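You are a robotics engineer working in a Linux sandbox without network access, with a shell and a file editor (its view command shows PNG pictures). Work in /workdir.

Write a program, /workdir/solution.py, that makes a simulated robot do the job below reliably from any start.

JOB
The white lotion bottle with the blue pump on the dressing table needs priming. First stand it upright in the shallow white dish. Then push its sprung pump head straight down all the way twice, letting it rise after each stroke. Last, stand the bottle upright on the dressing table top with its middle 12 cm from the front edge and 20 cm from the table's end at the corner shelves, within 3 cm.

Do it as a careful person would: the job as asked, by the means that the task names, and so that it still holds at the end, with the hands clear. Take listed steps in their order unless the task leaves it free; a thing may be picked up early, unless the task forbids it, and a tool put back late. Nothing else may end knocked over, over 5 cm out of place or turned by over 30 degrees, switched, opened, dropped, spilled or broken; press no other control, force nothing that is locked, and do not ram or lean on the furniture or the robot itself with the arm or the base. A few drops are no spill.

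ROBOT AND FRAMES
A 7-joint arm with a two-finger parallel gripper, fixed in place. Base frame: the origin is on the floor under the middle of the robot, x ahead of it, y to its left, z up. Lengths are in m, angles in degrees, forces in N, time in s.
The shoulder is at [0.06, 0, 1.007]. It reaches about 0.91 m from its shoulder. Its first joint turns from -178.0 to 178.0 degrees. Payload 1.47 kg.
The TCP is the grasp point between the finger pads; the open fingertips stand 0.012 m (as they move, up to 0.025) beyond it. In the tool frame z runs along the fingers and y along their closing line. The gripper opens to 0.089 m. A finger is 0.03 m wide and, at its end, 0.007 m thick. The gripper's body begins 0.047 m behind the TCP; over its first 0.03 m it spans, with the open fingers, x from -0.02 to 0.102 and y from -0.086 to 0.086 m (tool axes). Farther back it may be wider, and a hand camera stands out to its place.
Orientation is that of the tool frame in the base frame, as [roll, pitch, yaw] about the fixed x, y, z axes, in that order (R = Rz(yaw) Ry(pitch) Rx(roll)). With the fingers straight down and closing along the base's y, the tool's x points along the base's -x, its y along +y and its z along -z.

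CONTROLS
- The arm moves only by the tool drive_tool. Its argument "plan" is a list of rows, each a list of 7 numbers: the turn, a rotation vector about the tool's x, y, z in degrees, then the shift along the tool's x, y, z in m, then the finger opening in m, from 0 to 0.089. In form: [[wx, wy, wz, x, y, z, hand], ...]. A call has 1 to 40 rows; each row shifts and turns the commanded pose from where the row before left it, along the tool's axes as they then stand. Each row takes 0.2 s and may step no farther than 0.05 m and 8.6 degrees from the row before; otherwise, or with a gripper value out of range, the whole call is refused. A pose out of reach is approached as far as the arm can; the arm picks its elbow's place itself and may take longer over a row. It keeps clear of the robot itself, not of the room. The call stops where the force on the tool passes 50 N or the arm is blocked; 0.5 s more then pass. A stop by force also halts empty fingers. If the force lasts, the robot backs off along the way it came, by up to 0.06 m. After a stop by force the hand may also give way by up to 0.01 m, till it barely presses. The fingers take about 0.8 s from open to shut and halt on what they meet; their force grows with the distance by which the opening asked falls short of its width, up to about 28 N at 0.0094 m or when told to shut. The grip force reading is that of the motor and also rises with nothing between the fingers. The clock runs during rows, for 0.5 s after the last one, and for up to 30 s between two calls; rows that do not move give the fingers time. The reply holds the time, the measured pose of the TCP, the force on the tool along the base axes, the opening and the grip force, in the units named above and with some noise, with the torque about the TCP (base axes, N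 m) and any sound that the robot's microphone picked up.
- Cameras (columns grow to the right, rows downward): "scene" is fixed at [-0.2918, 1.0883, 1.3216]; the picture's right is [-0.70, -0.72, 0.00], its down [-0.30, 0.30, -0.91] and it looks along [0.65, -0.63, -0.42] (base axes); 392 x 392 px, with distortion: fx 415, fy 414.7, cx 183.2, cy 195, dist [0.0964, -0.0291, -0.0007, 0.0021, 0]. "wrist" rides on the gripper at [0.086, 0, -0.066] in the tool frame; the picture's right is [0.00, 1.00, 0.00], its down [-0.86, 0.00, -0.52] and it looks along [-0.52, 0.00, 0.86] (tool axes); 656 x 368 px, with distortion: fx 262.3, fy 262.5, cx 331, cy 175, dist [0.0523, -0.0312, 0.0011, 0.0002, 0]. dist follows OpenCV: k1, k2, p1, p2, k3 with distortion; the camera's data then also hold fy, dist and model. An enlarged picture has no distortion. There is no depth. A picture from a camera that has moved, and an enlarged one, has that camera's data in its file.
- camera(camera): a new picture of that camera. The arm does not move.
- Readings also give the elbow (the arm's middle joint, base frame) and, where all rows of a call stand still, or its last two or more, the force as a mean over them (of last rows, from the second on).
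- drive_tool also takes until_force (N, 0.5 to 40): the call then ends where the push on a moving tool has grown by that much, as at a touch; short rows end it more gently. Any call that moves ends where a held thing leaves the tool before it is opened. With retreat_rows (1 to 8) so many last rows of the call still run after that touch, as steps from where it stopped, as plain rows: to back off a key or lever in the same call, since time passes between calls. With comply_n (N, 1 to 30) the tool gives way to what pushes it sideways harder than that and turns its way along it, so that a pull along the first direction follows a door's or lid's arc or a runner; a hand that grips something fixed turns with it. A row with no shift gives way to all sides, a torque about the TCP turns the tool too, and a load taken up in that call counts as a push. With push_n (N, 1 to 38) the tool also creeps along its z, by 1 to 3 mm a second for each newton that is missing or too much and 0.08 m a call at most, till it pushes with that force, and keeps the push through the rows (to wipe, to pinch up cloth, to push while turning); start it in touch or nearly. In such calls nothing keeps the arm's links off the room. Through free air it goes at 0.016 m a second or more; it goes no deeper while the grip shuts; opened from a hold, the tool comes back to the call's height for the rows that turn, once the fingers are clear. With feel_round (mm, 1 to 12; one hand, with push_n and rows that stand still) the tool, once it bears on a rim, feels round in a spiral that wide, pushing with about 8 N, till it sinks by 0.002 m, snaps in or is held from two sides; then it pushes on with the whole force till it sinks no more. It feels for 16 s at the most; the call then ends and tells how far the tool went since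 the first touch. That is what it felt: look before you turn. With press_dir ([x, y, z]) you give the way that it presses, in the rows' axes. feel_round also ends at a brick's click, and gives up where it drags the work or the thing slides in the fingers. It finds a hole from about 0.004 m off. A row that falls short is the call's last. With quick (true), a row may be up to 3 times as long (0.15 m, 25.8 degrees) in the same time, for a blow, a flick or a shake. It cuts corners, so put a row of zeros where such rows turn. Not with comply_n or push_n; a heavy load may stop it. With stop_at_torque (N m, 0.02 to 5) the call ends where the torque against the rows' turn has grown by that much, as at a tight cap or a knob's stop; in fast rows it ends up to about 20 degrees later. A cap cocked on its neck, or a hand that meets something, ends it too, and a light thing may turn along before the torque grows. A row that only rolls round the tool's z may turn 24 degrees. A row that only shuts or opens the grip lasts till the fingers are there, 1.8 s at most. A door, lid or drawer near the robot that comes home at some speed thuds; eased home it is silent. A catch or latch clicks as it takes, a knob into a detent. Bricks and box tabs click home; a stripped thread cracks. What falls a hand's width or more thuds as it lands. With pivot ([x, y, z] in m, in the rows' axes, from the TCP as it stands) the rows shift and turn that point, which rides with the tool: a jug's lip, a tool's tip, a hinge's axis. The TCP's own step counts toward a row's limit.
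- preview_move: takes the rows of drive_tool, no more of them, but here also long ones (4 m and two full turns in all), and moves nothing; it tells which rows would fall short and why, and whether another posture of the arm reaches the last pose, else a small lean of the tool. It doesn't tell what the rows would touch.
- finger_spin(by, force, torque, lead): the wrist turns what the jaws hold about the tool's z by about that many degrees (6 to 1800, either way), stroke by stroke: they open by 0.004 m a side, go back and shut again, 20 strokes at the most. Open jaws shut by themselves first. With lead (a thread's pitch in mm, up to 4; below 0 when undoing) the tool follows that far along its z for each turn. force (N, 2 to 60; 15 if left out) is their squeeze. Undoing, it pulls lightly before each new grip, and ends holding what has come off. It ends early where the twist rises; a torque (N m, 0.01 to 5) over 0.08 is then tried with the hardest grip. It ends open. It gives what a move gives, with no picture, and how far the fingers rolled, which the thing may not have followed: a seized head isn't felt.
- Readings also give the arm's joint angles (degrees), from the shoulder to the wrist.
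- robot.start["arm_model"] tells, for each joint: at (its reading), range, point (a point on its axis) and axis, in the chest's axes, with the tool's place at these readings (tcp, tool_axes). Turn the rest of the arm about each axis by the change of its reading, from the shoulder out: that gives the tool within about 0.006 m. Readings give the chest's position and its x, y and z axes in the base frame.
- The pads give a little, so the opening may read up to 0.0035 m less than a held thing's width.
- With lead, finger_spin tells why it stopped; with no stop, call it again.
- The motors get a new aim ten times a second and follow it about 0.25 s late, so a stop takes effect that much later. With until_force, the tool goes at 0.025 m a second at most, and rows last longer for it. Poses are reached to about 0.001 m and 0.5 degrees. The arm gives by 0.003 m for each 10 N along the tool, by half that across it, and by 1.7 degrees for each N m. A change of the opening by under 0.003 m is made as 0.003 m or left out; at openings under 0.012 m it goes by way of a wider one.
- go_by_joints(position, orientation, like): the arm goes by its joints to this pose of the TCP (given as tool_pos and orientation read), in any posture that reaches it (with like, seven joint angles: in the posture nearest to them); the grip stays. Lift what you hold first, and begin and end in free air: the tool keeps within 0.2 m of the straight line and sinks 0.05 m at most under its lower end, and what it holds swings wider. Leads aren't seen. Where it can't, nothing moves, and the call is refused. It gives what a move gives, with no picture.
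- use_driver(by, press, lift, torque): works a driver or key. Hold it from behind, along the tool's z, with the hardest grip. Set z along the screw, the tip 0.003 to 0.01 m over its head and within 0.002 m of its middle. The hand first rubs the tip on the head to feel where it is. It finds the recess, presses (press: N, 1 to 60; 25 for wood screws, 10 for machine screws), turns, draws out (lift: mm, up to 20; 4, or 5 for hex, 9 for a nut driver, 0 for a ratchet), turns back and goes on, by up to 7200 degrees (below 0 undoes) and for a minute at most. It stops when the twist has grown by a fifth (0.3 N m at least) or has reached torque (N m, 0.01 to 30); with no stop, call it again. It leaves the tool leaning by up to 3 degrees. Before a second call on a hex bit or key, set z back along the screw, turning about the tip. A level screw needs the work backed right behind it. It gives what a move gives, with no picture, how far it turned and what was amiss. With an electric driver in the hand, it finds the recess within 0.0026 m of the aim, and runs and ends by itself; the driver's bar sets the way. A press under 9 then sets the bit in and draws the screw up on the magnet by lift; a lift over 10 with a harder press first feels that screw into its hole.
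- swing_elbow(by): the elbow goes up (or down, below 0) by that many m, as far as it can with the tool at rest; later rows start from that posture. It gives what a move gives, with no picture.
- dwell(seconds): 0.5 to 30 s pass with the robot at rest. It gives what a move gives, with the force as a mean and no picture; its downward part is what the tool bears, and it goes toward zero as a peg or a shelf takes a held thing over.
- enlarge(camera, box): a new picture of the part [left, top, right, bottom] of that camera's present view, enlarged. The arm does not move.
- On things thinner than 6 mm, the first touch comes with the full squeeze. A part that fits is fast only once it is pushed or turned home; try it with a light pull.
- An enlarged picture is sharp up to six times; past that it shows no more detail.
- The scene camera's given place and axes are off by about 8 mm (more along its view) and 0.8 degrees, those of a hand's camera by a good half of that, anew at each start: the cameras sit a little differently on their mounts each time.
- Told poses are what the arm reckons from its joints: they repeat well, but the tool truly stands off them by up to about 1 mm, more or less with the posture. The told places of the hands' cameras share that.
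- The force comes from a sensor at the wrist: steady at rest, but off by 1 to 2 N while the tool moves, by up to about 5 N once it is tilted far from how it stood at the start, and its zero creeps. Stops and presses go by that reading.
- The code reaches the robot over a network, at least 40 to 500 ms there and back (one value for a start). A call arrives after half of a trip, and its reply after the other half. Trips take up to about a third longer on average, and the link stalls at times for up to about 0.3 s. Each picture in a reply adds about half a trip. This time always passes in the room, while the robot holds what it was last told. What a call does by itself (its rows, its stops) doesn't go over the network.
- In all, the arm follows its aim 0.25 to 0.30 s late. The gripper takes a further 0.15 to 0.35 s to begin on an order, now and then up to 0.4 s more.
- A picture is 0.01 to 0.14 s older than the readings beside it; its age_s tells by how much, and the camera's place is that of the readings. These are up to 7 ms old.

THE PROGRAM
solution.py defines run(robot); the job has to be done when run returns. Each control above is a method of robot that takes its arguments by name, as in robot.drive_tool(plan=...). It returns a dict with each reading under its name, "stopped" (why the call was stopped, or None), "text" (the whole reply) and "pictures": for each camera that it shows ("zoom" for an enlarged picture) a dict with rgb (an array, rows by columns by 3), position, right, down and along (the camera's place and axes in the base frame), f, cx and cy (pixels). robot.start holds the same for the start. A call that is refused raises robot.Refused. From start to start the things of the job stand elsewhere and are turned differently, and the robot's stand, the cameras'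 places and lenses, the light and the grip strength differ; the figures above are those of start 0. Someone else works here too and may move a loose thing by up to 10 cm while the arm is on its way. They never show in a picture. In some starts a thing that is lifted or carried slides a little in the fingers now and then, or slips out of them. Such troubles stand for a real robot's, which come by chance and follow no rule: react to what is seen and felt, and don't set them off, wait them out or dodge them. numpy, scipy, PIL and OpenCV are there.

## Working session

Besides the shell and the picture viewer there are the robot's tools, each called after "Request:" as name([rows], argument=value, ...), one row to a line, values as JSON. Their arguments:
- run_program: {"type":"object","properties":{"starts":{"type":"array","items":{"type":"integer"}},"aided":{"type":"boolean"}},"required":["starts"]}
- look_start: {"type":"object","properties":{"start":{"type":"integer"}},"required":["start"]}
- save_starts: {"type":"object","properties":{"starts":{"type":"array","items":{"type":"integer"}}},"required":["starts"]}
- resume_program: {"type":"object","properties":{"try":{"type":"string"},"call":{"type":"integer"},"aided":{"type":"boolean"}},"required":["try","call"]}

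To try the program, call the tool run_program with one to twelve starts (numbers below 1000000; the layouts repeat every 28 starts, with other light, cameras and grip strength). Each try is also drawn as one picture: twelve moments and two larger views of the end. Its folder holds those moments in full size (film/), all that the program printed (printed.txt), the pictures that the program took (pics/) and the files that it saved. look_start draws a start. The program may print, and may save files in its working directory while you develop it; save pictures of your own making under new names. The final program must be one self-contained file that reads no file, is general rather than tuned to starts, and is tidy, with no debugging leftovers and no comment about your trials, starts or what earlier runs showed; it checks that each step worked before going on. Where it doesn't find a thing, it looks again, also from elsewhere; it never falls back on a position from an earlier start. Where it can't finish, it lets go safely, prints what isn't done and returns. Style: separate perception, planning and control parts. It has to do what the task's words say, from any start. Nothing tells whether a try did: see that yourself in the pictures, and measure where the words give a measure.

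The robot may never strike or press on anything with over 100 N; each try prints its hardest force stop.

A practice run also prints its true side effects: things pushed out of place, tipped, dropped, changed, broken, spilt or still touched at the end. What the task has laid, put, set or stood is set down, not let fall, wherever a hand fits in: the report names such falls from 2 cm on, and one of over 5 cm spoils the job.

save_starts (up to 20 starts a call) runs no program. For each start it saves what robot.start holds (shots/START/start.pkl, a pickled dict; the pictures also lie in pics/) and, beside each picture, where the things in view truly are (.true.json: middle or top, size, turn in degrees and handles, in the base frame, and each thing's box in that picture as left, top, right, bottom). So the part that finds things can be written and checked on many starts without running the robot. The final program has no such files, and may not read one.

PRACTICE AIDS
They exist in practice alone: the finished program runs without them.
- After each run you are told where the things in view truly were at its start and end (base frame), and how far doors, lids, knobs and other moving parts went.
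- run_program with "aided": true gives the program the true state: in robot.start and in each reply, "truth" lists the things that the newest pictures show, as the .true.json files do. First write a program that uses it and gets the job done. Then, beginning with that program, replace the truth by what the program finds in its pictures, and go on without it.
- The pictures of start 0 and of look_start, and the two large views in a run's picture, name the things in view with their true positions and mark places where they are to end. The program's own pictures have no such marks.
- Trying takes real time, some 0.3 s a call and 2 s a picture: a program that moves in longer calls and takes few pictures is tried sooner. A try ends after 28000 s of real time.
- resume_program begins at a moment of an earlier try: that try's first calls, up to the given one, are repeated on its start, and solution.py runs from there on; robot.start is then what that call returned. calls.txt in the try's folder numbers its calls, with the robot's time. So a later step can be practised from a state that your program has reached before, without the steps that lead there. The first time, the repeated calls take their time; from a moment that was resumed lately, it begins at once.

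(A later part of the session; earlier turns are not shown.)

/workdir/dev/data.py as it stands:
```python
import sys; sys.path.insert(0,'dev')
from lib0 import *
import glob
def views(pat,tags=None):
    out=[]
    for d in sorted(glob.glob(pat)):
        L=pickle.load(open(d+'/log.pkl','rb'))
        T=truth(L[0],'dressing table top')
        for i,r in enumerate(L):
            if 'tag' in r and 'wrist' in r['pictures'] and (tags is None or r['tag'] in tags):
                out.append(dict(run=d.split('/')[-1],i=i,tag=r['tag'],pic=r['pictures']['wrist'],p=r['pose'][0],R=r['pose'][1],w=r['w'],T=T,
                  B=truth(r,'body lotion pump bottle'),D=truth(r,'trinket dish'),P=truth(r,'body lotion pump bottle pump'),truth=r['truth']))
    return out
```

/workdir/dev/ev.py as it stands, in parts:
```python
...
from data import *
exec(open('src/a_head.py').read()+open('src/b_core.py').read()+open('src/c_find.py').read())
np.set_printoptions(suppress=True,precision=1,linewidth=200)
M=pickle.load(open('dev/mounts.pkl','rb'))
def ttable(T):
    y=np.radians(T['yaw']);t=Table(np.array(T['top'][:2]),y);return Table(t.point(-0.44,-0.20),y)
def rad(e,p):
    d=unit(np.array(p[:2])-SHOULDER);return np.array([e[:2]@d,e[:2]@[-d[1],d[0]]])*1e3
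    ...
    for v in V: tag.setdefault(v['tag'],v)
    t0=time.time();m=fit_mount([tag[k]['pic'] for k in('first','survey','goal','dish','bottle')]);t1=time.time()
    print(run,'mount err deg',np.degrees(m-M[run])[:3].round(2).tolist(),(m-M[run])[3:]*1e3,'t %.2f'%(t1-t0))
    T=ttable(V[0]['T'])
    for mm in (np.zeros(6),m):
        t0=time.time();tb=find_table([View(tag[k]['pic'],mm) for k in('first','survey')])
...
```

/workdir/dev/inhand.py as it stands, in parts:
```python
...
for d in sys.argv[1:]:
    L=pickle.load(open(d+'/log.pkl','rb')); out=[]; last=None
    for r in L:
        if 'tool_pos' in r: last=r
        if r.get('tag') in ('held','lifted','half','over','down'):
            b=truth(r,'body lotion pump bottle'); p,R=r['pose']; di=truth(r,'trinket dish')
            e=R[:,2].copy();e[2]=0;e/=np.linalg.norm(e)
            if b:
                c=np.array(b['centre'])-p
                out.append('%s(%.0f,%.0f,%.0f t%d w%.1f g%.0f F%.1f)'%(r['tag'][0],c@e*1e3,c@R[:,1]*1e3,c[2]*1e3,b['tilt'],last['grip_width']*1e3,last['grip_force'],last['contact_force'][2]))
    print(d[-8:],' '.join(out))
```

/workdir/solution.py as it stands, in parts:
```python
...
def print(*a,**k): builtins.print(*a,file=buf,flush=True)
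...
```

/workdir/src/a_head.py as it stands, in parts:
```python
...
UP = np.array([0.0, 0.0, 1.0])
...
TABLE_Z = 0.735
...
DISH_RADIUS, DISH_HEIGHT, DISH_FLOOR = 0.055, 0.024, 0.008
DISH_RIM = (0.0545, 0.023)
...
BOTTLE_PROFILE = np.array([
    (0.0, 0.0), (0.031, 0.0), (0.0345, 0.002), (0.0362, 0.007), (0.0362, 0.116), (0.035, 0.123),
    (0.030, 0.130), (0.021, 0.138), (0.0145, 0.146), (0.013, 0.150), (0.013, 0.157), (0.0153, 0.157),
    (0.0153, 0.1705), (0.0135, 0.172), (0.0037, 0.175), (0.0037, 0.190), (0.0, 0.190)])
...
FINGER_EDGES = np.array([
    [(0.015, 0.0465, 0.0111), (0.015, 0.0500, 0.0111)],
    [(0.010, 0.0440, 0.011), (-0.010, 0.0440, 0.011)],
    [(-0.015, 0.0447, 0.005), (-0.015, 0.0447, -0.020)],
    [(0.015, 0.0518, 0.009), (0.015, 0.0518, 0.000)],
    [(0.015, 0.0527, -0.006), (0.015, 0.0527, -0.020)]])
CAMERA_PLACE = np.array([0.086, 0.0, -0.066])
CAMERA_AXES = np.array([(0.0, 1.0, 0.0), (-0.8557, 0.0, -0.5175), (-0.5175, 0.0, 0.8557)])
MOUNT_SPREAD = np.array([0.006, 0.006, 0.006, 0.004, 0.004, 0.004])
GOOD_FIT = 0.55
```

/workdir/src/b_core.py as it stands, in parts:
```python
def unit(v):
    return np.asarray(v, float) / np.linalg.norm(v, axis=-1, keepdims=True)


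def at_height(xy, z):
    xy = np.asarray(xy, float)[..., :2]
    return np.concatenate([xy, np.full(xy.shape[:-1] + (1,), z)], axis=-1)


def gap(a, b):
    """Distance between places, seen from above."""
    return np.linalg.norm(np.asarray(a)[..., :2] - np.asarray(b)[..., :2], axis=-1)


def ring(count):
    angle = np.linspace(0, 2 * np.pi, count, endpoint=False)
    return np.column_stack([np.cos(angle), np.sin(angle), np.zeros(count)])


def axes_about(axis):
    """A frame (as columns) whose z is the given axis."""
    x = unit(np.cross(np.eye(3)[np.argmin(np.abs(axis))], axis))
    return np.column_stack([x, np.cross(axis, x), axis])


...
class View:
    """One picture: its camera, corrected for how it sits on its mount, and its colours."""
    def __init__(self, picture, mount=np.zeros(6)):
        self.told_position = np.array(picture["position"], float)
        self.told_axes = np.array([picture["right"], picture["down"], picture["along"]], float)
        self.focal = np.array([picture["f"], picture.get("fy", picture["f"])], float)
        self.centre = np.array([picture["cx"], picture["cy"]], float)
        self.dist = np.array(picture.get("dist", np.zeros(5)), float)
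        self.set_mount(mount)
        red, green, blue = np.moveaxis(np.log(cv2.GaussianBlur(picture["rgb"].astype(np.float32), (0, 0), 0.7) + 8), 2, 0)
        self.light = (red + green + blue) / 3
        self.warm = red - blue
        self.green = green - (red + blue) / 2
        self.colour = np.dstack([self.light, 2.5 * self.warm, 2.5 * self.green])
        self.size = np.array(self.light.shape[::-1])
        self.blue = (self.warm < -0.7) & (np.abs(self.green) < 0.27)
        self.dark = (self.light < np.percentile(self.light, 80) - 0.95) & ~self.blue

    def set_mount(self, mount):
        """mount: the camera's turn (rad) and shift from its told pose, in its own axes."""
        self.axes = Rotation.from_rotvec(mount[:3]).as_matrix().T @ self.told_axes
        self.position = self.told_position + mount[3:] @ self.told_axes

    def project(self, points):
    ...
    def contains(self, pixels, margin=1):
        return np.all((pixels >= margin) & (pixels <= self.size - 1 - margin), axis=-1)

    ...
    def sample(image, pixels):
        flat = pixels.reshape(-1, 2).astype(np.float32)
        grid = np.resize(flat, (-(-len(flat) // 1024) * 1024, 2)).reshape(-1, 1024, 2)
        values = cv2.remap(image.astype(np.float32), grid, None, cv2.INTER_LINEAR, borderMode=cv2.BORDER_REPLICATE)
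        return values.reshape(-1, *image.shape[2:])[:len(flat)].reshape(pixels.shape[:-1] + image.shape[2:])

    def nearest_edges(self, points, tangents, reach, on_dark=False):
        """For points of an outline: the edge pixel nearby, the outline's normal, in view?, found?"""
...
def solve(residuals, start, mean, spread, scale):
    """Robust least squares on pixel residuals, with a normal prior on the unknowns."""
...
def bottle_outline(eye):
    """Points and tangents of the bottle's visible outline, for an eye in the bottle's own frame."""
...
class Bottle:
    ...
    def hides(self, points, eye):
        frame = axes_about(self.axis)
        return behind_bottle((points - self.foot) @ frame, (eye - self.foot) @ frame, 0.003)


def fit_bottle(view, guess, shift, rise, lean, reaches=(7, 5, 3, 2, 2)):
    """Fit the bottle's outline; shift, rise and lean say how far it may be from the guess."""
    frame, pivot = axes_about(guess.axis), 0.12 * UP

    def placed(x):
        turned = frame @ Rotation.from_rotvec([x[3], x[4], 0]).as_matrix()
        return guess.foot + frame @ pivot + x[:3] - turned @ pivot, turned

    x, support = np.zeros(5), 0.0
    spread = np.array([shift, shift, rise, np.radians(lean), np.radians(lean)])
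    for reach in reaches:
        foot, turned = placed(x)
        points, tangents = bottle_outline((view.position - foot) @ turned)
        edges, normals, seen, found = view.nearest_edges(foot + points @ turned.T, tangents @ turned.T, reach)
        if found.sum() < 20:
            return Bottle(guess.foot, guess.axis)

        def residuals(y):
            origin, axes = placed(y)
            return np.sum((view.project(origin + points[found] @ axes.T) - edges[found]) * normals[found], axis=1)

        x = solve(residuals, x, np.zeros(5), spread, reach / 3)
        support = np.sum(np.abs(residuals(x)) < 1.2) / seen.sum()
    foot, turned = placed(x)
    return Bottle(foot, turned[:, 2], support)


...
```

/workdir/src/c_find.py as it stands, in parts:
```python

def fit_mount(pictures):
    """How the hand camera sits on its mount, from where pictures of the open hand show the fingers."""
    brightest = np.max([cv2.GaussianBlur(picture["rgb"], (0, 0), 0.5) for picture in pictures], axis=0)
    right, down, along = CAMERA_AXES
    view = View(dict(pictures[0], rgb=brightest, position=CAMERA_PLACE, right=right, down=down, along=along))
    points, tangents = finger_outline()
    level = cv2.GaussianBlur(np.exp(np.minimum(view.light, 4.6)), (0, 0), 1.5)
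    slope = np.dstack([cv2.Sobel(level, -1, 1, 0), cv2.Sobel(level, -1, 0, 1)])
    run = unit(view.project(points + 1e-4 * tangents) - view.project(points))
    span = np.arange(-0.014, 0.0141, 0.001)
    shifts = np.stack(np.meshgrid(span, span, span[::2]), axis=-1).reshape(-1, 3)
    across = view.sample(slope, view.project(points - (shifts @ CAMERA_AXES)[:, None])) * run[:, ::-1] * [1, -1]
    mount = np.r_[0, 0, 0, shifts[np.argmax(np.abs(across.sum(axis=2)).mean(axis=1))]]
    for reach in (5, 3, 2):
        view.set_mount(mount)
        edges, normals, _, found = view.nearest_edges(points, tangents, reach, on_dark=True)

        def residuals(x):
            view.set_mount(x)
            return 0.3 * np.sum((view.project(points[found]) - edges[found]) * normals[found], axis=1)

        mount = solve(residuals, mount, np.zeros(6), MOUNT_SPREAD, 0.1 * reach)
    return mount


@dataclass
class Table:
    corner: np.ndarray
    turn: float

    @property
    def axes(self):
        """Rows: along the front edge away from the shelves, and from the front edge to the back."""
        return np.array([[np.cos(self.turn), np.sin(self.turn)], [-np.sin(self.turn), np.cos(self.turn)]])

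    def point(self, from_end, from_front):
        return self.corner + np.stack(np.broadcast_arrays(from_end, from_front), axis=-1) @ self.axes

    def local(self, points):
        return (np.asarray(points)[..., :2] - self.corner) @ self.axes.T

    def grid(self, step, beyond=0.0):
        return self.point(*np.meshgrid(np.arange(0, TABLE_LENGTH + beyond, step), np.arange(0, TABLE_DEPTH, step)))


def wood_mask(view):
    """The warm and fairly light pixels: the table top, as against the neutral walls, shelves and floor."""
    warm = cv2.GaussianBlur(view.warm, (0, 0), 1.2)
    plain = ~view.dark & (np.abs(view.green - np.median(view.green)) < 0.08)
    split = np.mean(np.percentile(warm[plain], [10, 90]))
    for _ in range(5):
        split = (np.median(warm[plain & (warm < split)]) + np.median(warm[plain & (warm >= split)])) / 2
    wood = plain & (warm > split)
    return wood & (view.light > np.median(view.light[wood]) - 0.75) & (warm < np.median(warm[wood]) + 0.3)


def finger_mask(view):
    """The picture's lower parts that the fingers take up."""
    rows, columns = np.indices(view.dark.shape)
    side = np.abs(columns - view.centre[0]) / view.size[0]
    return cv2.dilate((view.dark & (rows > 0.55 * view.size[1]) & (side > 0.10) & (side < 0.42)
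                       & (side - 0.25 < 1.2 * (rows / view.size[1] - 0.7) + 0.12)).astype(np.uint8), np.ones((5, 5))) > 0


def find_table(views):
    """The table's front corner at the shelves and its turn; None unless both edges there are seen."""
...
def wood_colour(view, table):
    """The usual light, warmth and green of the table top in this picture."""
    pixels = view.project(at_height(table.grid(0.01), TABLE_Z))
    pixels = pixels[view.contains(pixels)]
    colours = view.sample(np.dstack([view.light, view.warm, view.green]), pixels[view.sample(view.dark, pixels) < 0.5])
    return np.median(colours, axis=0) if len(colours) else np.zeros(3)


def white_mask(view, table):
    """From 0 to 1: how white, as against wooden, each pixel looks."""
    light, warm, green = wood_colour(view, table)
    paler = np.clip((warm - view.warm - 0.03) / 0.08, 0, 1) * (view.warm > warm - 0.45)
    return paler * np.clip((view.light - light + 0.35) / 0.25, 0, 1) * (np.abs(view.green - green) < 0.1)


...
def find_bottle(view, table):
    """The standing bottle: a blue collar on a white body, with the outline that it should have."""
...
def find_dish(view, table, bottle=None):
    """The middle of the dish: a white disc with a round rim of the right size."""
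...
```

View /workdir/dev/m.png

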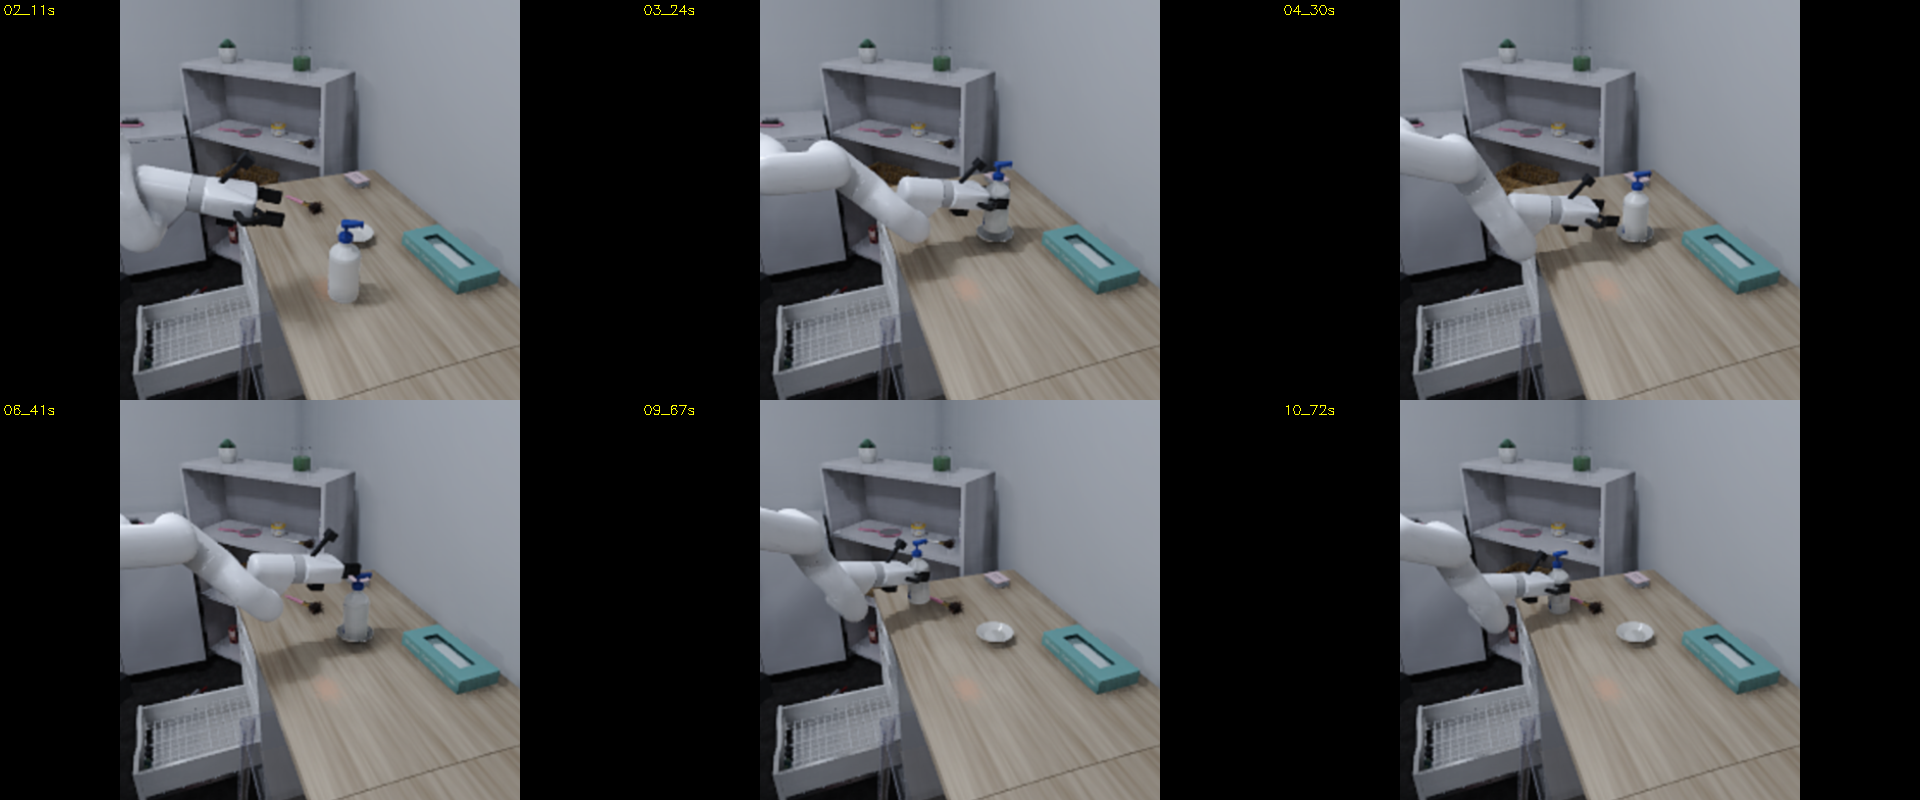

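```bash
cd /workdir && python3 - <<'E'
s=open('src/b_core.py').read()
a=s.index("def fit_bottle(");
s=s[:a]+'''@dataclass
class Edges:
    """Points of a thing's outline, paired with the edges that a picture shows near them."""
    view: View
    points: np.ndarray
    pixels: np.ndarray
    normals: np.ndarray
    in_view: float
    count_in_view: int

    @classmethod
    def near(cls, view, points, tangents, reach, usable=True, on_dark=False):
        pixels, normals, seen, found = view.nearest_edges(points, tangents, reach, on_dark)
        seen, found = seen & usable, found & usable
        return cls(view, points[found], pixels[found], normals[found], seen.mean(), seen.sum())

    def misses(self, points):
        return np.sum((self.view.project(points) - self.pixels) * self.normals, axis=1)

    def support(self, points, within):
        """The share of the outline in view that has an edge within so many pixels."""
        return np.sum(np.abs(self.misses(points)) < within) / max(self.count_in_view, 1)


def bottle_edges(view, bottle, reach):
    frame = axes_about(bottle.axis)
    local, tangents = bottle_outline((view.position - bottle.foot) @ frame)
    points = bottle.foot + local @ frame.T
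    by_label = (local[:, 2] < 0.11) & (view.sample(view.near_blue, view.project(points)) > 0.5)
    return Edges.near(view, points, tangents @ frame.T, reach, usable=~by_label)


def dish_edges(view, middle, bottle, reach):
    points = at_height(middle, TABLE_Z + DISH_RIM[1]) + DISH_RIM[0] * ring(120)
    usable = True if bottle is None else ~bottle.hides(points, view.position)
    return Edges.near(view, points, np.cross(UP, ring(120)), reach, usable)


def finger_outline():
    points, tangents = [], []
    for start, end in np.concatenate([FINGER_EDGES, FINGER_EDGES * [1, -1, 1]]):
        count = max(5, round(np.linalg.norm(end - start) / 0.0012))
        points += list(np.linspace(start, end, count))
        tangents += [unit(end - start)] * count
    return np.array(points), np.array(tangents)


def fit_bottle(view, guess, shift, rise, lean, reaches=(7, 5, 3, 2, 2)):
    """Fit the bottle's outline; shift, rise and lean say how far it may be from the guess."""
    frame, pivot = axes_about(guess.axis), guess.point(0.12)
    spread = np.array([shift, shift, rise, np.radians(lean), np.radians(lean)])

    def moved(points, x, back=False):
        turn = Rotation.from_rotvec(frame[:, :2] @ x[3:]).as_matrix()
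        return pivot + (points - pivot - x[:3]) @ turn if back else pivot + x[:3] + (points - pivot) @ turn.T

    x, bottle = np.zeros(5), Bottle(guess.foot, guess.axis)
    within = max(1.2, 0.0005 * view.focal[0] / np.linalg.norm(pivot - view.position))
    for reach in reaches:
        edges = bottle_edges(view, bottle, reach)
        if len(edges.points) < 20:
            return Bottle(guess.foot, guess.axis)
        points = moved(edges.points, x, back=True)
        x = solve(lambda y: edges.misses(moved(points, y)), x, np.zeros(5), spread, reach / 3)
        foot, above = moved(np.array([guess.foot, guess.point(1)]), x)
        bottle = Bottle(foot, above - foot, edges.support(moved(points, x), within))
    return bottle


def fit_dish(view, guess, bottle=None, reaches=(7, 4, 2.5, 2)):
    """Fit the dish's rim. Gives its middle, the share of the rim in view and the share of that found."""
    middle = np.array(guess[:2], float)
    for reach in reaches:
        edges = dish_edges(view, middle, bottle, reach)
        if len(edges.points) < 8:
            return middle, edges.in_view, 0.0
        rim = edges.points - at_height(middle, 0)
        middle = solve(lambda y: edges.misses(rim + at_height(y, 0)), middle, guess[:2], np.array([0.01, 0.01]), reach / 3)
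    return middle, edges.in_view, edges.support(rim + at_height(middle, 0), 1.0)
'''
s=s.replace('''        self.dark = (self''','''        self.near_blue = cv2.dilate(self.blue.astype(np.uint8), np.ones((7, 7))) > 0
        self.dark = (self''')
open('src/b_core.py','w').write(s)

s=open('src/c_find.py').read()
a=s.index("def fit_mount(");b=s.index("@dataclass\nclass Table")
s=s[:a]+s[b:]
s=s.replace("    return wood & (view.light > np.median(view.light[wood]) - 0.75) & (warm < np.median(warm[wood]) + 0.3)",
"    wood &= (view.light > np.median(view.light[wood]) - 0.75) & (warm < np.median(warm[wood]) + 0.3)\n    return cv2.erode(wood.astype(np.uint8), np.ones((3, 3))) > 0")
s+='''

def find_held_bottle(view, last):
    """The bottle between the fingers: where it last was, else slid down; None if it can't be made out."""
    best = None
    for drop in np.r_[0, np.arange(0.003, 0.046, 0.003)]:
        fit = fit_bottle(view, Bottle(last.point(-drop), last.axis), 0.003, 0.005, 2.0, reaches=(14, 9, 6, 4, 3))
        if best is None or fit.support > best.support:
            best = fit
        if best.support > 0.8:
            break
    return best if best.support > GOOD_FIT else None


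def mount_from_fingers(pictures):
    """A first measure of the camera's mount, from pictures of the open hand; also gives the fingers' view."""
    brightest = np.max([cv2.GaussianBlur(picture["rgb"], (0, 0), 0.5) for picture in pictures], axis=0)
    right, down, along = CAMERA_AXES
    view = View(dict(pictures[0], rgb=brightest, position=CAMERA_PLACE, right=right, down=down, along=along))
    points, tangents = finger_outline()
    level = cv2.GaussianBlur(np.exp(np.minimum(view.light, 4.6)), (0, 0), 1.5)
    slope = np.dstack([cv2.Sobel(level, -1, 1, 0), cv2.Sobel(level, -1, 0, 1)])
    run = unit(view.project(points + 1e-4 * tangents) - view.project(points))
    span = np.arange(-0.014, 0.0141, 0.001)
    shifts = np.stack(np.meshgrid(span, span, span[::2]), axis=-1).reshape(-1, 3)
    across = view.sample(slope, view.project(points - (shifts @ CAMERA_AXES)[:, None])) * run[:, ::-1] * [1, -1]
    return np.r_[0, 0, 0, shifts[np.argmax(np.abs(across.sum(axis=2)).mean(axis=1))]], view


def fit_mount(pictures, table):
    """The camera's mount with which the fingers, the dish and the bottle fit in all these pictures."""
    mount, fingers = mount_from_fingers(pictures)
    views = [View(picture, mount) for picture in pictures]
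    bottles = [find_bottle(view, table) for view in views]
    dishes = [find_dish(view, table, bottle) for view, bottle in zip(views, bottles)]
    places = [[None if bottle is None else bottle.foot[:2] for bottle in bottles], dishes]
    newest = [next((place for place in seen[::-1] if place is not None), np.zeros(2)) for seen in places]
    foot_z = TABLE_Z + (DISH_FLOOR if gap(*newest) < 0.03 else 0)
    x = start = np.r_[mount, newest[0], newest[1]]
    for reach in (5, 3, 2):
        fingers.set_mount(x[:6])
        outlines = [(Edges.near(fingers, *finger_outline(), reach, on_dark=True), 0)]
        for i, view in enumerate(views):
            view.set_mount(x[:6])
            for thing in (0, 1):
                if places[thing][i] is not None and gap(places[thing][i], newest[thing]) < 0.02:
                    edges = (dish_edges(view, x[8:], bottles[i], reach) if thing else
                             bottle_edges(view, Bottle(at_height(x[6:8], foot_z), UP), reach))
                    outlines.append((edges, 1 + thing))

        def residuals(y):
            shifts = at_height(np.r_[0, 0, y[6:] - x[6:]].reshape(3, 2), 0)
            for view in [fingers] + views:
                view.set_mount(y[:6])
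            return 0.4 * np.concatenate([edges.misses(edges.points + shifts[thing]) for edges, thing in outlines])

        x = solve(residuals, x, np.r_[np.zeros(6), start[6:]], np.r_[MOUNT_SPREAD, [0.02] * 4], 0.13 * reach)
    return x[:6]


def find_clutter(view, table, bottle, dish):
    """For each cell of the table's grid: does this picture show it, and does a thing lie there?"""
    cells = at_height(table.grid(MAP_STEP), TABLE_Z + 0.006)
    pixels = view.project(cells)
    light, warm, green = wood_colour(view, table)
    odd = (np.abs(view.warm - warm) > 0.3) | (np.abs(view.green - green) > 0.11) | (view.light < light - 0.8)
    odd = (odd | (white_mask(view, table) > 0.9)).astype(np.uint8)
    covered = (finger_mask(view) | view.near_blue).astype(np.uint8)
    shapes = []
    if bottle is not None:
        shapes.append(np.concatenate([bottle.point(z) + (r + 0.006) * ring(24) for r, z in BOTTLE_PROFILE]))
    if dish is not None:
        shapes.append(np.concatenate([at_height(dish, TABLE_Z + z) + (DISH_RADIUS + 0.005) * ring(24) for z in (0, DISH_HEIGHT)]))
    for shape in shapes:
        cv2.fillConvexPoly(covered, cv2.convexHull(view.project(shape).astype(np.int32)), 1)
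    shown = view.contains(pixels, 2) & (view.sample(covered, pixels) < 0.1) & (gap(cells, view.position) < 0.65)
    taken = cv2.morphologyEx(odd, cv2.MORPH_OPEN, np.ones((3, 3)))
    return shown, view.sample(taken, pixels) > 0.3
'''
open('src/c_find.py','w').write(s)
s=open('src/a_head.py').read().replace("GOOD_FIT = 0.55\n","GOOD_FIT = 0.55\nMAP_STEP = 0.005\n");open('src/a_head.py','w').write(s)
s=open('dev/ev.py').read()
s=s.replace("t0=time.time();m=fit_mount([tag[k]['pic'] for k in('first','survey','goal','dish','bottle')])","t0=time.time();m=fit_mount([tag[k]['pic'] for k in('first','survey','goal','dish','bottle')],ttable(V[0]['T']))").replace("for mm in (np.zeros(6),m):","for mm in (m,):")
s+='''    o=[]
    last=None
    for v in V:
        if v['tag'] in('near','held','lifted','half','over','down','released') and v['B']:
            w=View(v['pic'],m);t0=time.time()
            if v['tag']=='near': b=fit_bottle(w,Bottle(np.array([*v['B']['centre'][:2],v['B']['foot_top_z'][0]])+[.003,.002,0],UP),0.01,0.001,0.3);near=b
            else:
                if v['tag']=='held': last=Bottle(v['R'].T@(near.foot-v['p']),v['R'].T@UP)
                b=find_held_bottle(w,Bottle(v['p']+v['R']@last.foot,v['R']@last.axis))
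                if b is not None: last=Bottle(v['R'].T@(b.foot-v['p']),v['R'].T@b.axis)
            if b is None: o.append(v['tag'][0]+' none');continue
            e=b.point(0.0885)-v['B']['centre']
            o.append('%s %s%.1f l%.1f/%d %.2f'%(v['tag'][0],rad(e,b.foot),e[2]*1e3,b.lean,v['B']['tilt'],b.support)+(' T%.1f'%(time.time()-t0) if time.time()-t0>0.3 else ''))
    print('  H',' | '.join(o))
'''
open('dev/ev.py','w').write(s)
E
time python3 dev/ev.py
```

```text
009_start1 mount err deg [-0.03, 0.09, -0.02] [-0.1 -0.9  0.8] t 0.99
  table [ 1.4 -3.4] -0.25 t 0.27
  B first [1.7 0.1]-0.9 0.93 | survey [-0. -0.]1.0 0.90 | dish none | bottle [ 0.5 -0.3]0.1 0.95 | indish [ 0.5 -0.8]1.2 0.87 | bottle [ 0.5 -0.7]0.5 0.90 | end [-0.1 -0.7]1.3 0.96
  D first [ 1.2 -0.9] 0.79 1.00 | survey [ 0.  -0.8] 0.92 1.00 | dish [ 0.7 -0.9] 0.99 1.00 | bottle [ 1.  -1.4] 0.72 1.00 | indish [ 0.9 -0.8] 0.56 1.00 | bottle none | end [ 1.6 -1.2] 0.73 1.00
  H n [ 1.4 -0. ]0.2 l0.3/0 0.90 | h [ 1.3 -0.9]1.1 l1.8/0 0.67 T0.4 | l [1.8 0.9]1.7 l2.2/0 0.61 T0.4 | h [2.2 1.2]1.4 l2.2/0 0.59 T0.4 | o [ 0.5 -0.2]1.1 l1.2/0 0.70 T0.3 | o [ 0.5 -0.2]1.1 l1.2/0 0.70 T0.3 | d [0.4 0.5]0.9 l1.1/0 0.72 T0.3 | r [-0.4  0.6]1.8 l1.0/0 0.69 T0.3 | n [ 1.6 -0.2]0.1 l0.0/0 0.80 | h [-2.   0.2]1.3 l1.0/0 0.83 | l [0.3 0.5]1.1 l1.2/0 0.69 T0.3 | o [0.9 0.5]1.3 l1.6/0 0.64 T0.3 | d [ 1.2 -0.1]1.2 l1.5/0 0.66 T0.3 | r none
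009_start10 mount err deg [-0.04, -0.03, 0.03] [ 0.5 -0.9  0. ] t 1.02
  table [-0.4 -3. ] -0.18 t 0.25
  B first [0.7 0. ]-0.2 0.91 | survey [ 1.  -0.3]0.0 0.87 | dish [0.  1.2]1.6 0.85 | bottle [-0.1 -0.3]0.0 0.90 | indish [ 0.3 -0.2]0.6 0.90 | bottle [ 0.7 -0.2]0.5 0.88 | end [-0.4 -0.3]1.0 0.90
  D first [ 0.8 -0.1] 0.74 1.00 | survey [ 0.5 -0.2] 0.96 1.00 | dish [ 0.5 -0.2] 1.00 1.00 | bottle [ 0.9 -0.3] 0.71 1.00 | indish none | bottle [ 0.4 -0.7] 0.51 1.00 | end [ 0.6 -0.6] 0.77 1.00
  H n [ 0.6 -0.6]0.8 l0.2/0 0.92 | h [-2.7 -0. ]1.4 l1.1/0 0.93 | l [-3.2 -0.6]1.9 l1.2/0 0.90 | h [-3.2 -0.4]1.8 l1.2/0 0.91 | o [-2.3 -0.4]2.1 l0.8/0 0.91 | o [-2.3 -0.4]2.1 l0.8/0 0.89 | d [-3.3 -0.8]1.7 l1.1/0 0.90 | r [-3.7 -0.8]2.6 l1.8/0 0.84 | n [ 0.8 -0.3]0.9 l0.1/0 0.83 | h [-2.1 -0.5]2.7 l0.8/0 0.94 | l [-2.7 -0.8]2.2 l0.8/0 0.86 | o [-2.8 -1. ]2.5 l1.2/0 0.91 | d [-3.7 -0.8]1.9 l1.9/0 0.96 | r [-3.6 -0.5]2.6 l1.8/0 0.85
009_start2 mount err deg [-0.04, -0.05, -0.01] [ 0.9 -0.7 -0.2] t 1.03
  table [ 0.9 -2.9] -0.18 t 0.24
  B first [ 3.6 -0.1]-1.8 0.75 | survey [ 0.5 -1. ]0.4 0.83 | dish [-0.7  0.4]1.0 0.91 | bottle [ 0.3 -1.1]0.0 0.79 | indish [-0.5 -0.6]1.6 0.64 | bottle [-0.6 -0.4]1.3 0.68 | end [-0.5 -0.6]0.9 0.78
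  D first [ 0.2 -0.3] 0.82 1.00 | survey [-0.1  0.2] 1.00 1.00 | dish [ 0.3 -0.2] 1.00 1.00 | bottle [ 0.6 -0.4] 0.76 1.00 | indish [ 1.5 -0.4] 0.60 1.00 | bottle [ 1.3 -0.2] 0.62 1.00 | end [ 1.1 -0.4] 0.78 1.00
  H n [ 0.5 -0.9]0.9 l0.2/0 0.87 | h [ 0.8 -0.6]1.0 l1.2/0 0.80 T0.3 | l none | h none | o none | o none | o none | d none | r none | n [ 0.1 -0.7]0.9 l0.1/0 0.76 | h [-0.1 -0.2]1.0 l0.2/0 0.77 T0.4 | l [ 0.4 -0.3]1.0 l0.4/0 0.77 T0.4 | o none | d none | r [1.5 0.7]-0.1 l1.0/0 0.60 T0.4
009_start3 mount err deg [0.03, -0.07, 0.0] [ 0.   0.8 -0.3] t 0.97
  table [ 0.5 -3.7] -0.23 t 0.25
  B first [-0.8  0.8]-0.3 0.84 | survey [-0.5  0.3]-1.2 0.92 | dish [-0.5  1.3]-0.7 0.95 | bottle [-1.2  0.9]-0.6 0.94 | indish [-1.1  0.2]-0.5 0.87 | bottle [-0.3  0.1]-0.6 0.92 | end [-2.   0.8]0.2 0.95
  D first [-0.7 -0. ] 0.73 1.00 | survey [-1.2  0.8] 1.00 1.00 | dish [-0.4  0.4] 1.00 1.00 | bottle [-0.6  0.3] 0.71 1.00 | indish [-0.8  0.3] 0.68 1.00 | bottle [-0.9  0.3] 0.68 1.00 | end [-0.3  0.2] 0.73 0.99
  H n [-1.   0.4]0.3 l0.2/0 0.97 | h [-0.1  0.7]-0.0 l1.2/0 0.70 T0.4 | l [1.1 0.8]0.9 l2.1/0 0.60 T0.4 | h none | o [ 0.7 -0.5]0.3 l1.3/0 0.60 T0.3 | o [ 0.7 -0.5]0.5 l1.3/0 0.60 T0.3 | d [-0.6  0.6]0.0 l1.1/0 0.70 T0.3 | r none | n [-0.7 -0.1]0.1 l0.2/0 0.87 | h [ 0.4 -0.3]-0.3 l1.9/0 0.66 T0.3 | l none | o none | d [ 0.7 -0.2]0.5 l1.8/0 0.73 T0.3 | r [-0.   0.4]0.5 l1.0/0 0.58 T0.3
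009_start4 mount err deg [0.09, -0.05, -0.07] [ 0.4 -0.4  0.1] t 1.12
  table [-0.3 -3.2] -0.19 t 0.26
  B first [1.1 0.7]0.3 0.86 | survey [2.1 0.4]-0.8 0.82 | dish [0.5 0.4]1.3 0.88 | bottle [0.4 0.3]0.8 0.90 | indish [ 1.9 -1.2]-0.1 0.81 | bottle [ 1.1 -1.1]0.4 0.85 | end [-0.  -0.3]1.3 0.91
  D first [ 1.  -0.2] 0.79 1.00 | survey [0.8 0.1] 1.00 1.00 | dish [ 0.8 -0.8] 1.00 1.00 | bottle [ 1.4 -0.6] 0.48 1.00 | indish [ 0.5 -0.7] 0.68 1.00 | bottle [ 0.7 -0.9] 0.68 1.00 | end [ 1.3 -0.5] 0.66 1.00
  H n [0.7 0.5]0.7 l0.1/0 0.88 | h [1.  0.5]1.4 l1.2/0 0.64 T0.4 | l [0.3 0.2]1.8 l1.0/0 0.67 T0.4 | h [ 0.8 -0.3]1.7 l1.0/0 0.68 T0.4 | o [0.7 0. ]2.0 l1.2/0 0.77 T0.4 | o [ 0.8 -0. ]1.9 l1.3/0 0.77 T0.4 | d [ 0.3 -0.2]1.5 l1.0/0 0.75 T0.4 | r [1.  0.1]2.4 l1.5/0 0.71 T0.4 | n [ 0.3 -0.6]0.6 l0.1/0 0.85 | h [ 1.4 -0.1]2.7 l1.6/0 0.72 T0.4 | l [0.6 0.6]2.1 l0.9/0 0.80 | o [2.8 0. ]2.6 l4.1/4 0.66 T0.4 | d [ 1.8 -1. ]3.1 l4.4/4 0.76 T0.4 | r none
009_start5 mount err deg [0.06, -0.01, -0.03] [-0.7 -1.4  0.2] t 1.08
  table [-0.5 -1.5] -0.22 t 0.25
  B first [3.2 1.5]-1.2 0.87 | survey [1.1 1.6]0.8 0.85 | dish none | bottle [0.9 1.4]1.4 0.93 | indish [0.6 1. ]1.9 0.84 | bottle [0.7 0.8]1.7 0.79 | end [0.9 0.7]2.1 0.90
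  D first [2.4 0.9] 0.75 1.00 | survey [2.5 0.4] 0.91 1.00 | dish [2.7 0.6] 1.00 1.00 | bottle [3.  1.3] 0.72 1.00 | indish none | bottle none | end [3.5 0.1] 0.72 1.00
  H n [1.5 0.9]1.2 l0.2/0 0.91 | h [1.8 1.1]-0.7 l0.6/0 0.65 T0.4 | l none | h [1.1 0.9]-0.1 l0.4/0 0.56 T0.3 | o [1.4 0.8]0.1 l0.6/0 0.59 T0.3 | o [1.4 0.8]0.7 l0.5/0 0.63 T0.3 | d [2.3 0.3]-0.2 l0.3/0 0.62 T0.3 | r [1.5 0.2]0.8 l0.3/0 0.67 T0.4 | n [1.  0.7]1.4 l0.1/0 0.79 | h [1.  0.8]2.7 l1.2/0 0.62 T0.3 | l [1.4 1.1]1.7 l1.1/0 0.61 T0.3 | o [1.7 0.2]2.7 l1.9/0 0.59 T0.3 | d [1.8 0.5]0.3 l0.3/0 0.63 T0.4 | r [1.8 0.5]1.0 l0.2/0 0.60 T0.4
009_start6 mount err deg [0.03, 0.05, -0.0] [ 0.8  0.  -0.2] t 1.09
  table [ 0.2 -3.2] -0.21 t 0.26
  B first [ 1.8 -0.6]-0.4 0.76 | survey [-0.2 -0.8]1.0 0.84 | dish [-0.7 -0.4]1.1 0.85 | bottle [-0.8 -0.7]1.0 0.91 | indish [ 0.6 -0.9]-0.0 0.81 | bottle [ 0.3 -1.2]0.6 0.82 | end [-0.9 -1.6]0.9 0.87
  D first [ 0.2 -1. ] 0.83 1.00 | survey [-0.3 -0.9] 0.97 1.00 | dish [ 0.3 -1.4] 1.00 1.00 | bottle [ 0.4 -1.5] 0.68 1.00 | indish [-0.  -1.3] 0.68 1.00 | bottle [-0.6 -1. ] 0.68 1.00 | end [ 1.1 -1.9] 0.72 1.00
  H n [-0.3 -0.7]0.8 l0.1/0 0.91 | h [ 1.3 -0.2]0.5 l1.9/0 0.56 T0.3 | l [ 1.  -1.8]1.0 l2.2/0 0.62 T0.3 | h [ 0.8 -1.4]0.8 l1.5/0 0.58 T0.4 | o none | o none | d none | r [ 1.1 -0.6]1.0 l1.7/0 0.56 T0.4 | n [-0.2 -1.1]0.5 l0.1/0 0.83 | h none | l [ 0.7 -0.2]0.2 l1.2/0 0.55 T0.3 | o [ 2.  -0.7]-0.0 l3.0/0 0.62 T0.3 | d [ 0.5 -1.3]0.8 l1.0/0 0.70 T0.3 | r [ 0.4 -0.7]1.8 l1.7/0 0.72 T0.4
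009_start7 mount err deg [0.03, -0.04, -0.02] [-0.1  0.2 -0.3] t 1.13
  table [ 0.7 -3.2] -0.1 t 0.26
  B first [-0.2 -0.2]0.2 0.79 | survey [ 2.9 -0.8]-1.3 0.73 | dish [0.4 0.2]-0.5 0.77 | bottle [-0.1 -0.2]0.2 0.83 | indish [-0.6  0.7]-0.0 0.73 | bottle [-0.8  1.5]-0.1 0.63 | end none
  D first [-0.4 -0. ] 1.00 1.00 | survey [-0.4  0.9] 1.00 1.00 | dish [0.1 0.5] 1.00 1.00 | bottle none | indish [-0.4 -0.1] 0.76 0.98 | bottle [-0.6  0.4] 0.71 0.99 | end none
  H n [-0.2 -0.1]0.5 l0.2/0 0.89 | h [-2.5  0.2]1.2 l0.9/0 0.94 | l none | h none | o none | o none | o none | d none | r none | n [-0.7  0.4]0.6 l0.2/0 0.80 | h [ 0.1 -0.9]1.1 l1.6/0 0.68 T0.3 | l [-1.5 -0. ]2.1 l0.2/0 0.79 T0.4 | o [-0.1 -0.9]1.9 l1.2/0 0.68 T0.4 | d [-0.1 -1.1]2.1 l1.7/0 0.71 T0.4 | r none
009_start8 mount err deg [-0.13, -0.04, -0.07] [-0.3 -0.7  0.3] t 1.20
  table [-0.8 -3. ] -0.31 t 0.27
  B first [-0.5  0.8]0.6 0.83 | survey [ 0.6 -0. ]-0.4 0.75 | dish [ 0.9 -0.2]-0.3 0.86 | bottle [-0.1  0.7]-0.4 0.84 | indish [3.3 1.5]3.2 0.60 | bottle [1.1 1.3]7.5 0.61 | end [-0.5  0.4]2.0 0.79
  D first [-0.6  0.7] 0.61 1.00 | survey [-0.8  0.3] 1.00 1.00 | dish [-0.2 -0.1] 1.00 1.00 | bottle none | indish [-0.8  0.2] 0.68 1.00 | bottle [-0.8  0.2] 0.68 1.00 | end none
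  H n [1.  0.4]0.4 l0.3/0 0.86 | h [-2.2  0.5]1.5 l1.0/0 0.93 | l [-2.2  0.4]1.7 l1.2/0 0.95 | h [-2.5  0.7]2.0 l0.9/0 0.98 | o [-2.3  0.5]2.1 l1.3/0 0.95 | o [-2.3  0.5]2.1 l1.2/0 0.94 | d [-2.4  0. ]1.6 l1.3/0 1.00 | r [-2.7  0.2]2.5 l1.2/0 0.87 | n [1.5 0.8]-0.3 l0.6/0 0.78 | h [ 1.2 -0.7]-0.5 l1.1/0 0.56 T0.4 | l [-2.7  0.4]2.2 l1.2/0 0.95 | o [-2.6  0.3]2.0 l1.2/0 0.97 | d [-1.9  0.3]1.5 l1.1/0 0.97 | r [-1.9  0.8]2.4 l1.1/0 0.82
009_start9 mount err deg [0.04, -0.08, 0.06] [-0.4 -0.2 -0.4] t 1.02
  table [-0.4 -3.8] -0.1 t 0.24
  B first [0.1 0.9]1.0 0.89 | survey [-0.5  1.1]0.6 0.89 | dish [-2.9  3. ]-5.4 0.56 | bottle [-0.5  1.1]-0.1 0.95 | indish [-0.5  1.4]0.9 0.87 | bottle [0.1 1.3]0.7 0.89 | end [-0.3  1.1]0.7 0.95
  D first [0.7 0.6] 0.79 1.00 | survey [-0.2  1. ] 1.00 1.00 | dish [0.2 1. ] 1.00 1.00 | bottle [0.3 1.1] 0.57 1.00 | indish [-0.3  1.1] 0.68 1.00 | bottle [-0.3  1. ] 0.68 1.00 | end [0.5 0.8] 0.72 1.00
  H n [-0.   0.5]1.0 l0.2/0 0.93 | h [-2.2 -0.3]1.8 l0.5/0 0.82 | l [-3.5  0.3]2.5 l1.2/0 0.90 | h [-3.4 -0.1]2.7 l1.4/0 0.92 | o [-3.8  0.4]2.3 l1.3/0 0.91 | o [-3.7  0.4]2.4 l1.2/0 0.89 | d [-3.8 -0.1]1.9 l1.4/0 0.93 | r [-4.1  0.1]2.9 l1.6/0 0.80 T0.4 | n [0.4 0.7]0.6 l0.2/0 0.86 | h [0.5 0.9]2.6 l1.3/0 0.71 T0.4 | l [0.5 0.3]1.6 l1.7/0 0.65 T0.4 | o [1.7 0.7]3.1 l3.7/1 0.72 T0.4 | d [1.4 0.9]2.7 l3.6/1 0.75 T0.4 | r [1.5 0.1]3.3 l2.4/0 0.65 T0.4
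real	0m56.939s
user	0m55.505s
sys	0m1.703s
```

```bash
cd /workdir && cat > dev/ov.py <<'E'
import sys; sys.path.insert(0,'dev')
from ev import *
ims=[]
for run,t in (('009_start3','around'),('009_start10','lifted'),('009_start9','over'),('009_start2','lifted')):
    V=views('runs/'+run);tag={}
    for v in V: tag[v['tag']]=v if t=='over' or v['tag'] not in tag else tag[v['tag']]
    v=tag[t];w=View(v['pic'],M[run])
    b=Bottle(np.array(v['B']['centre'])-[0,0,0.0885],UP)
    im=cv2.resize(v['pic']['rgb'],None,fx=2.5,fy=2.5,interpolation=cv2.INTER_CUBIC)
    f=fit_bottle(w,b,0.002,0.002,0.3,reaches=(9,6,4,3));print(f.foot*1e3-b.foot*1e3,f.lean,f.support)
    P,T=bottle_outline(w.position-f.foot);e=bottle_edges(w,f,4)
    for q in w.project(e.points): cv2.circle(im,tuple(((q+0.5)*2.5).astype(int)),2,(255,0,0),-1)
    for q in e.pixels: cv2.circle(im,tuple(((q+0.5)*2.5).astype(int)),1,(0,255,0),-1)
    ims.append(im[:,400:1250])
cv2.imwrite('dev/m.png',np.vstack([np.hstack(ims[:2]),np.hstack(ims[2:])])[...,::-1])
E
python3 dev/ov.py
```

```text
[0.5 1.8 1.1] 0.7891331084649995 0.5272727272727272
[-2.7 -2.3  1.2] 0.445143820364095 0.8888888888888888
[-2.8 -0.6  2.8] 0.09817740438728824 0.7422680412371134
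[ 1.8 -0.7 -1.4] 0.7491315649257293 0.4264705882352941
```

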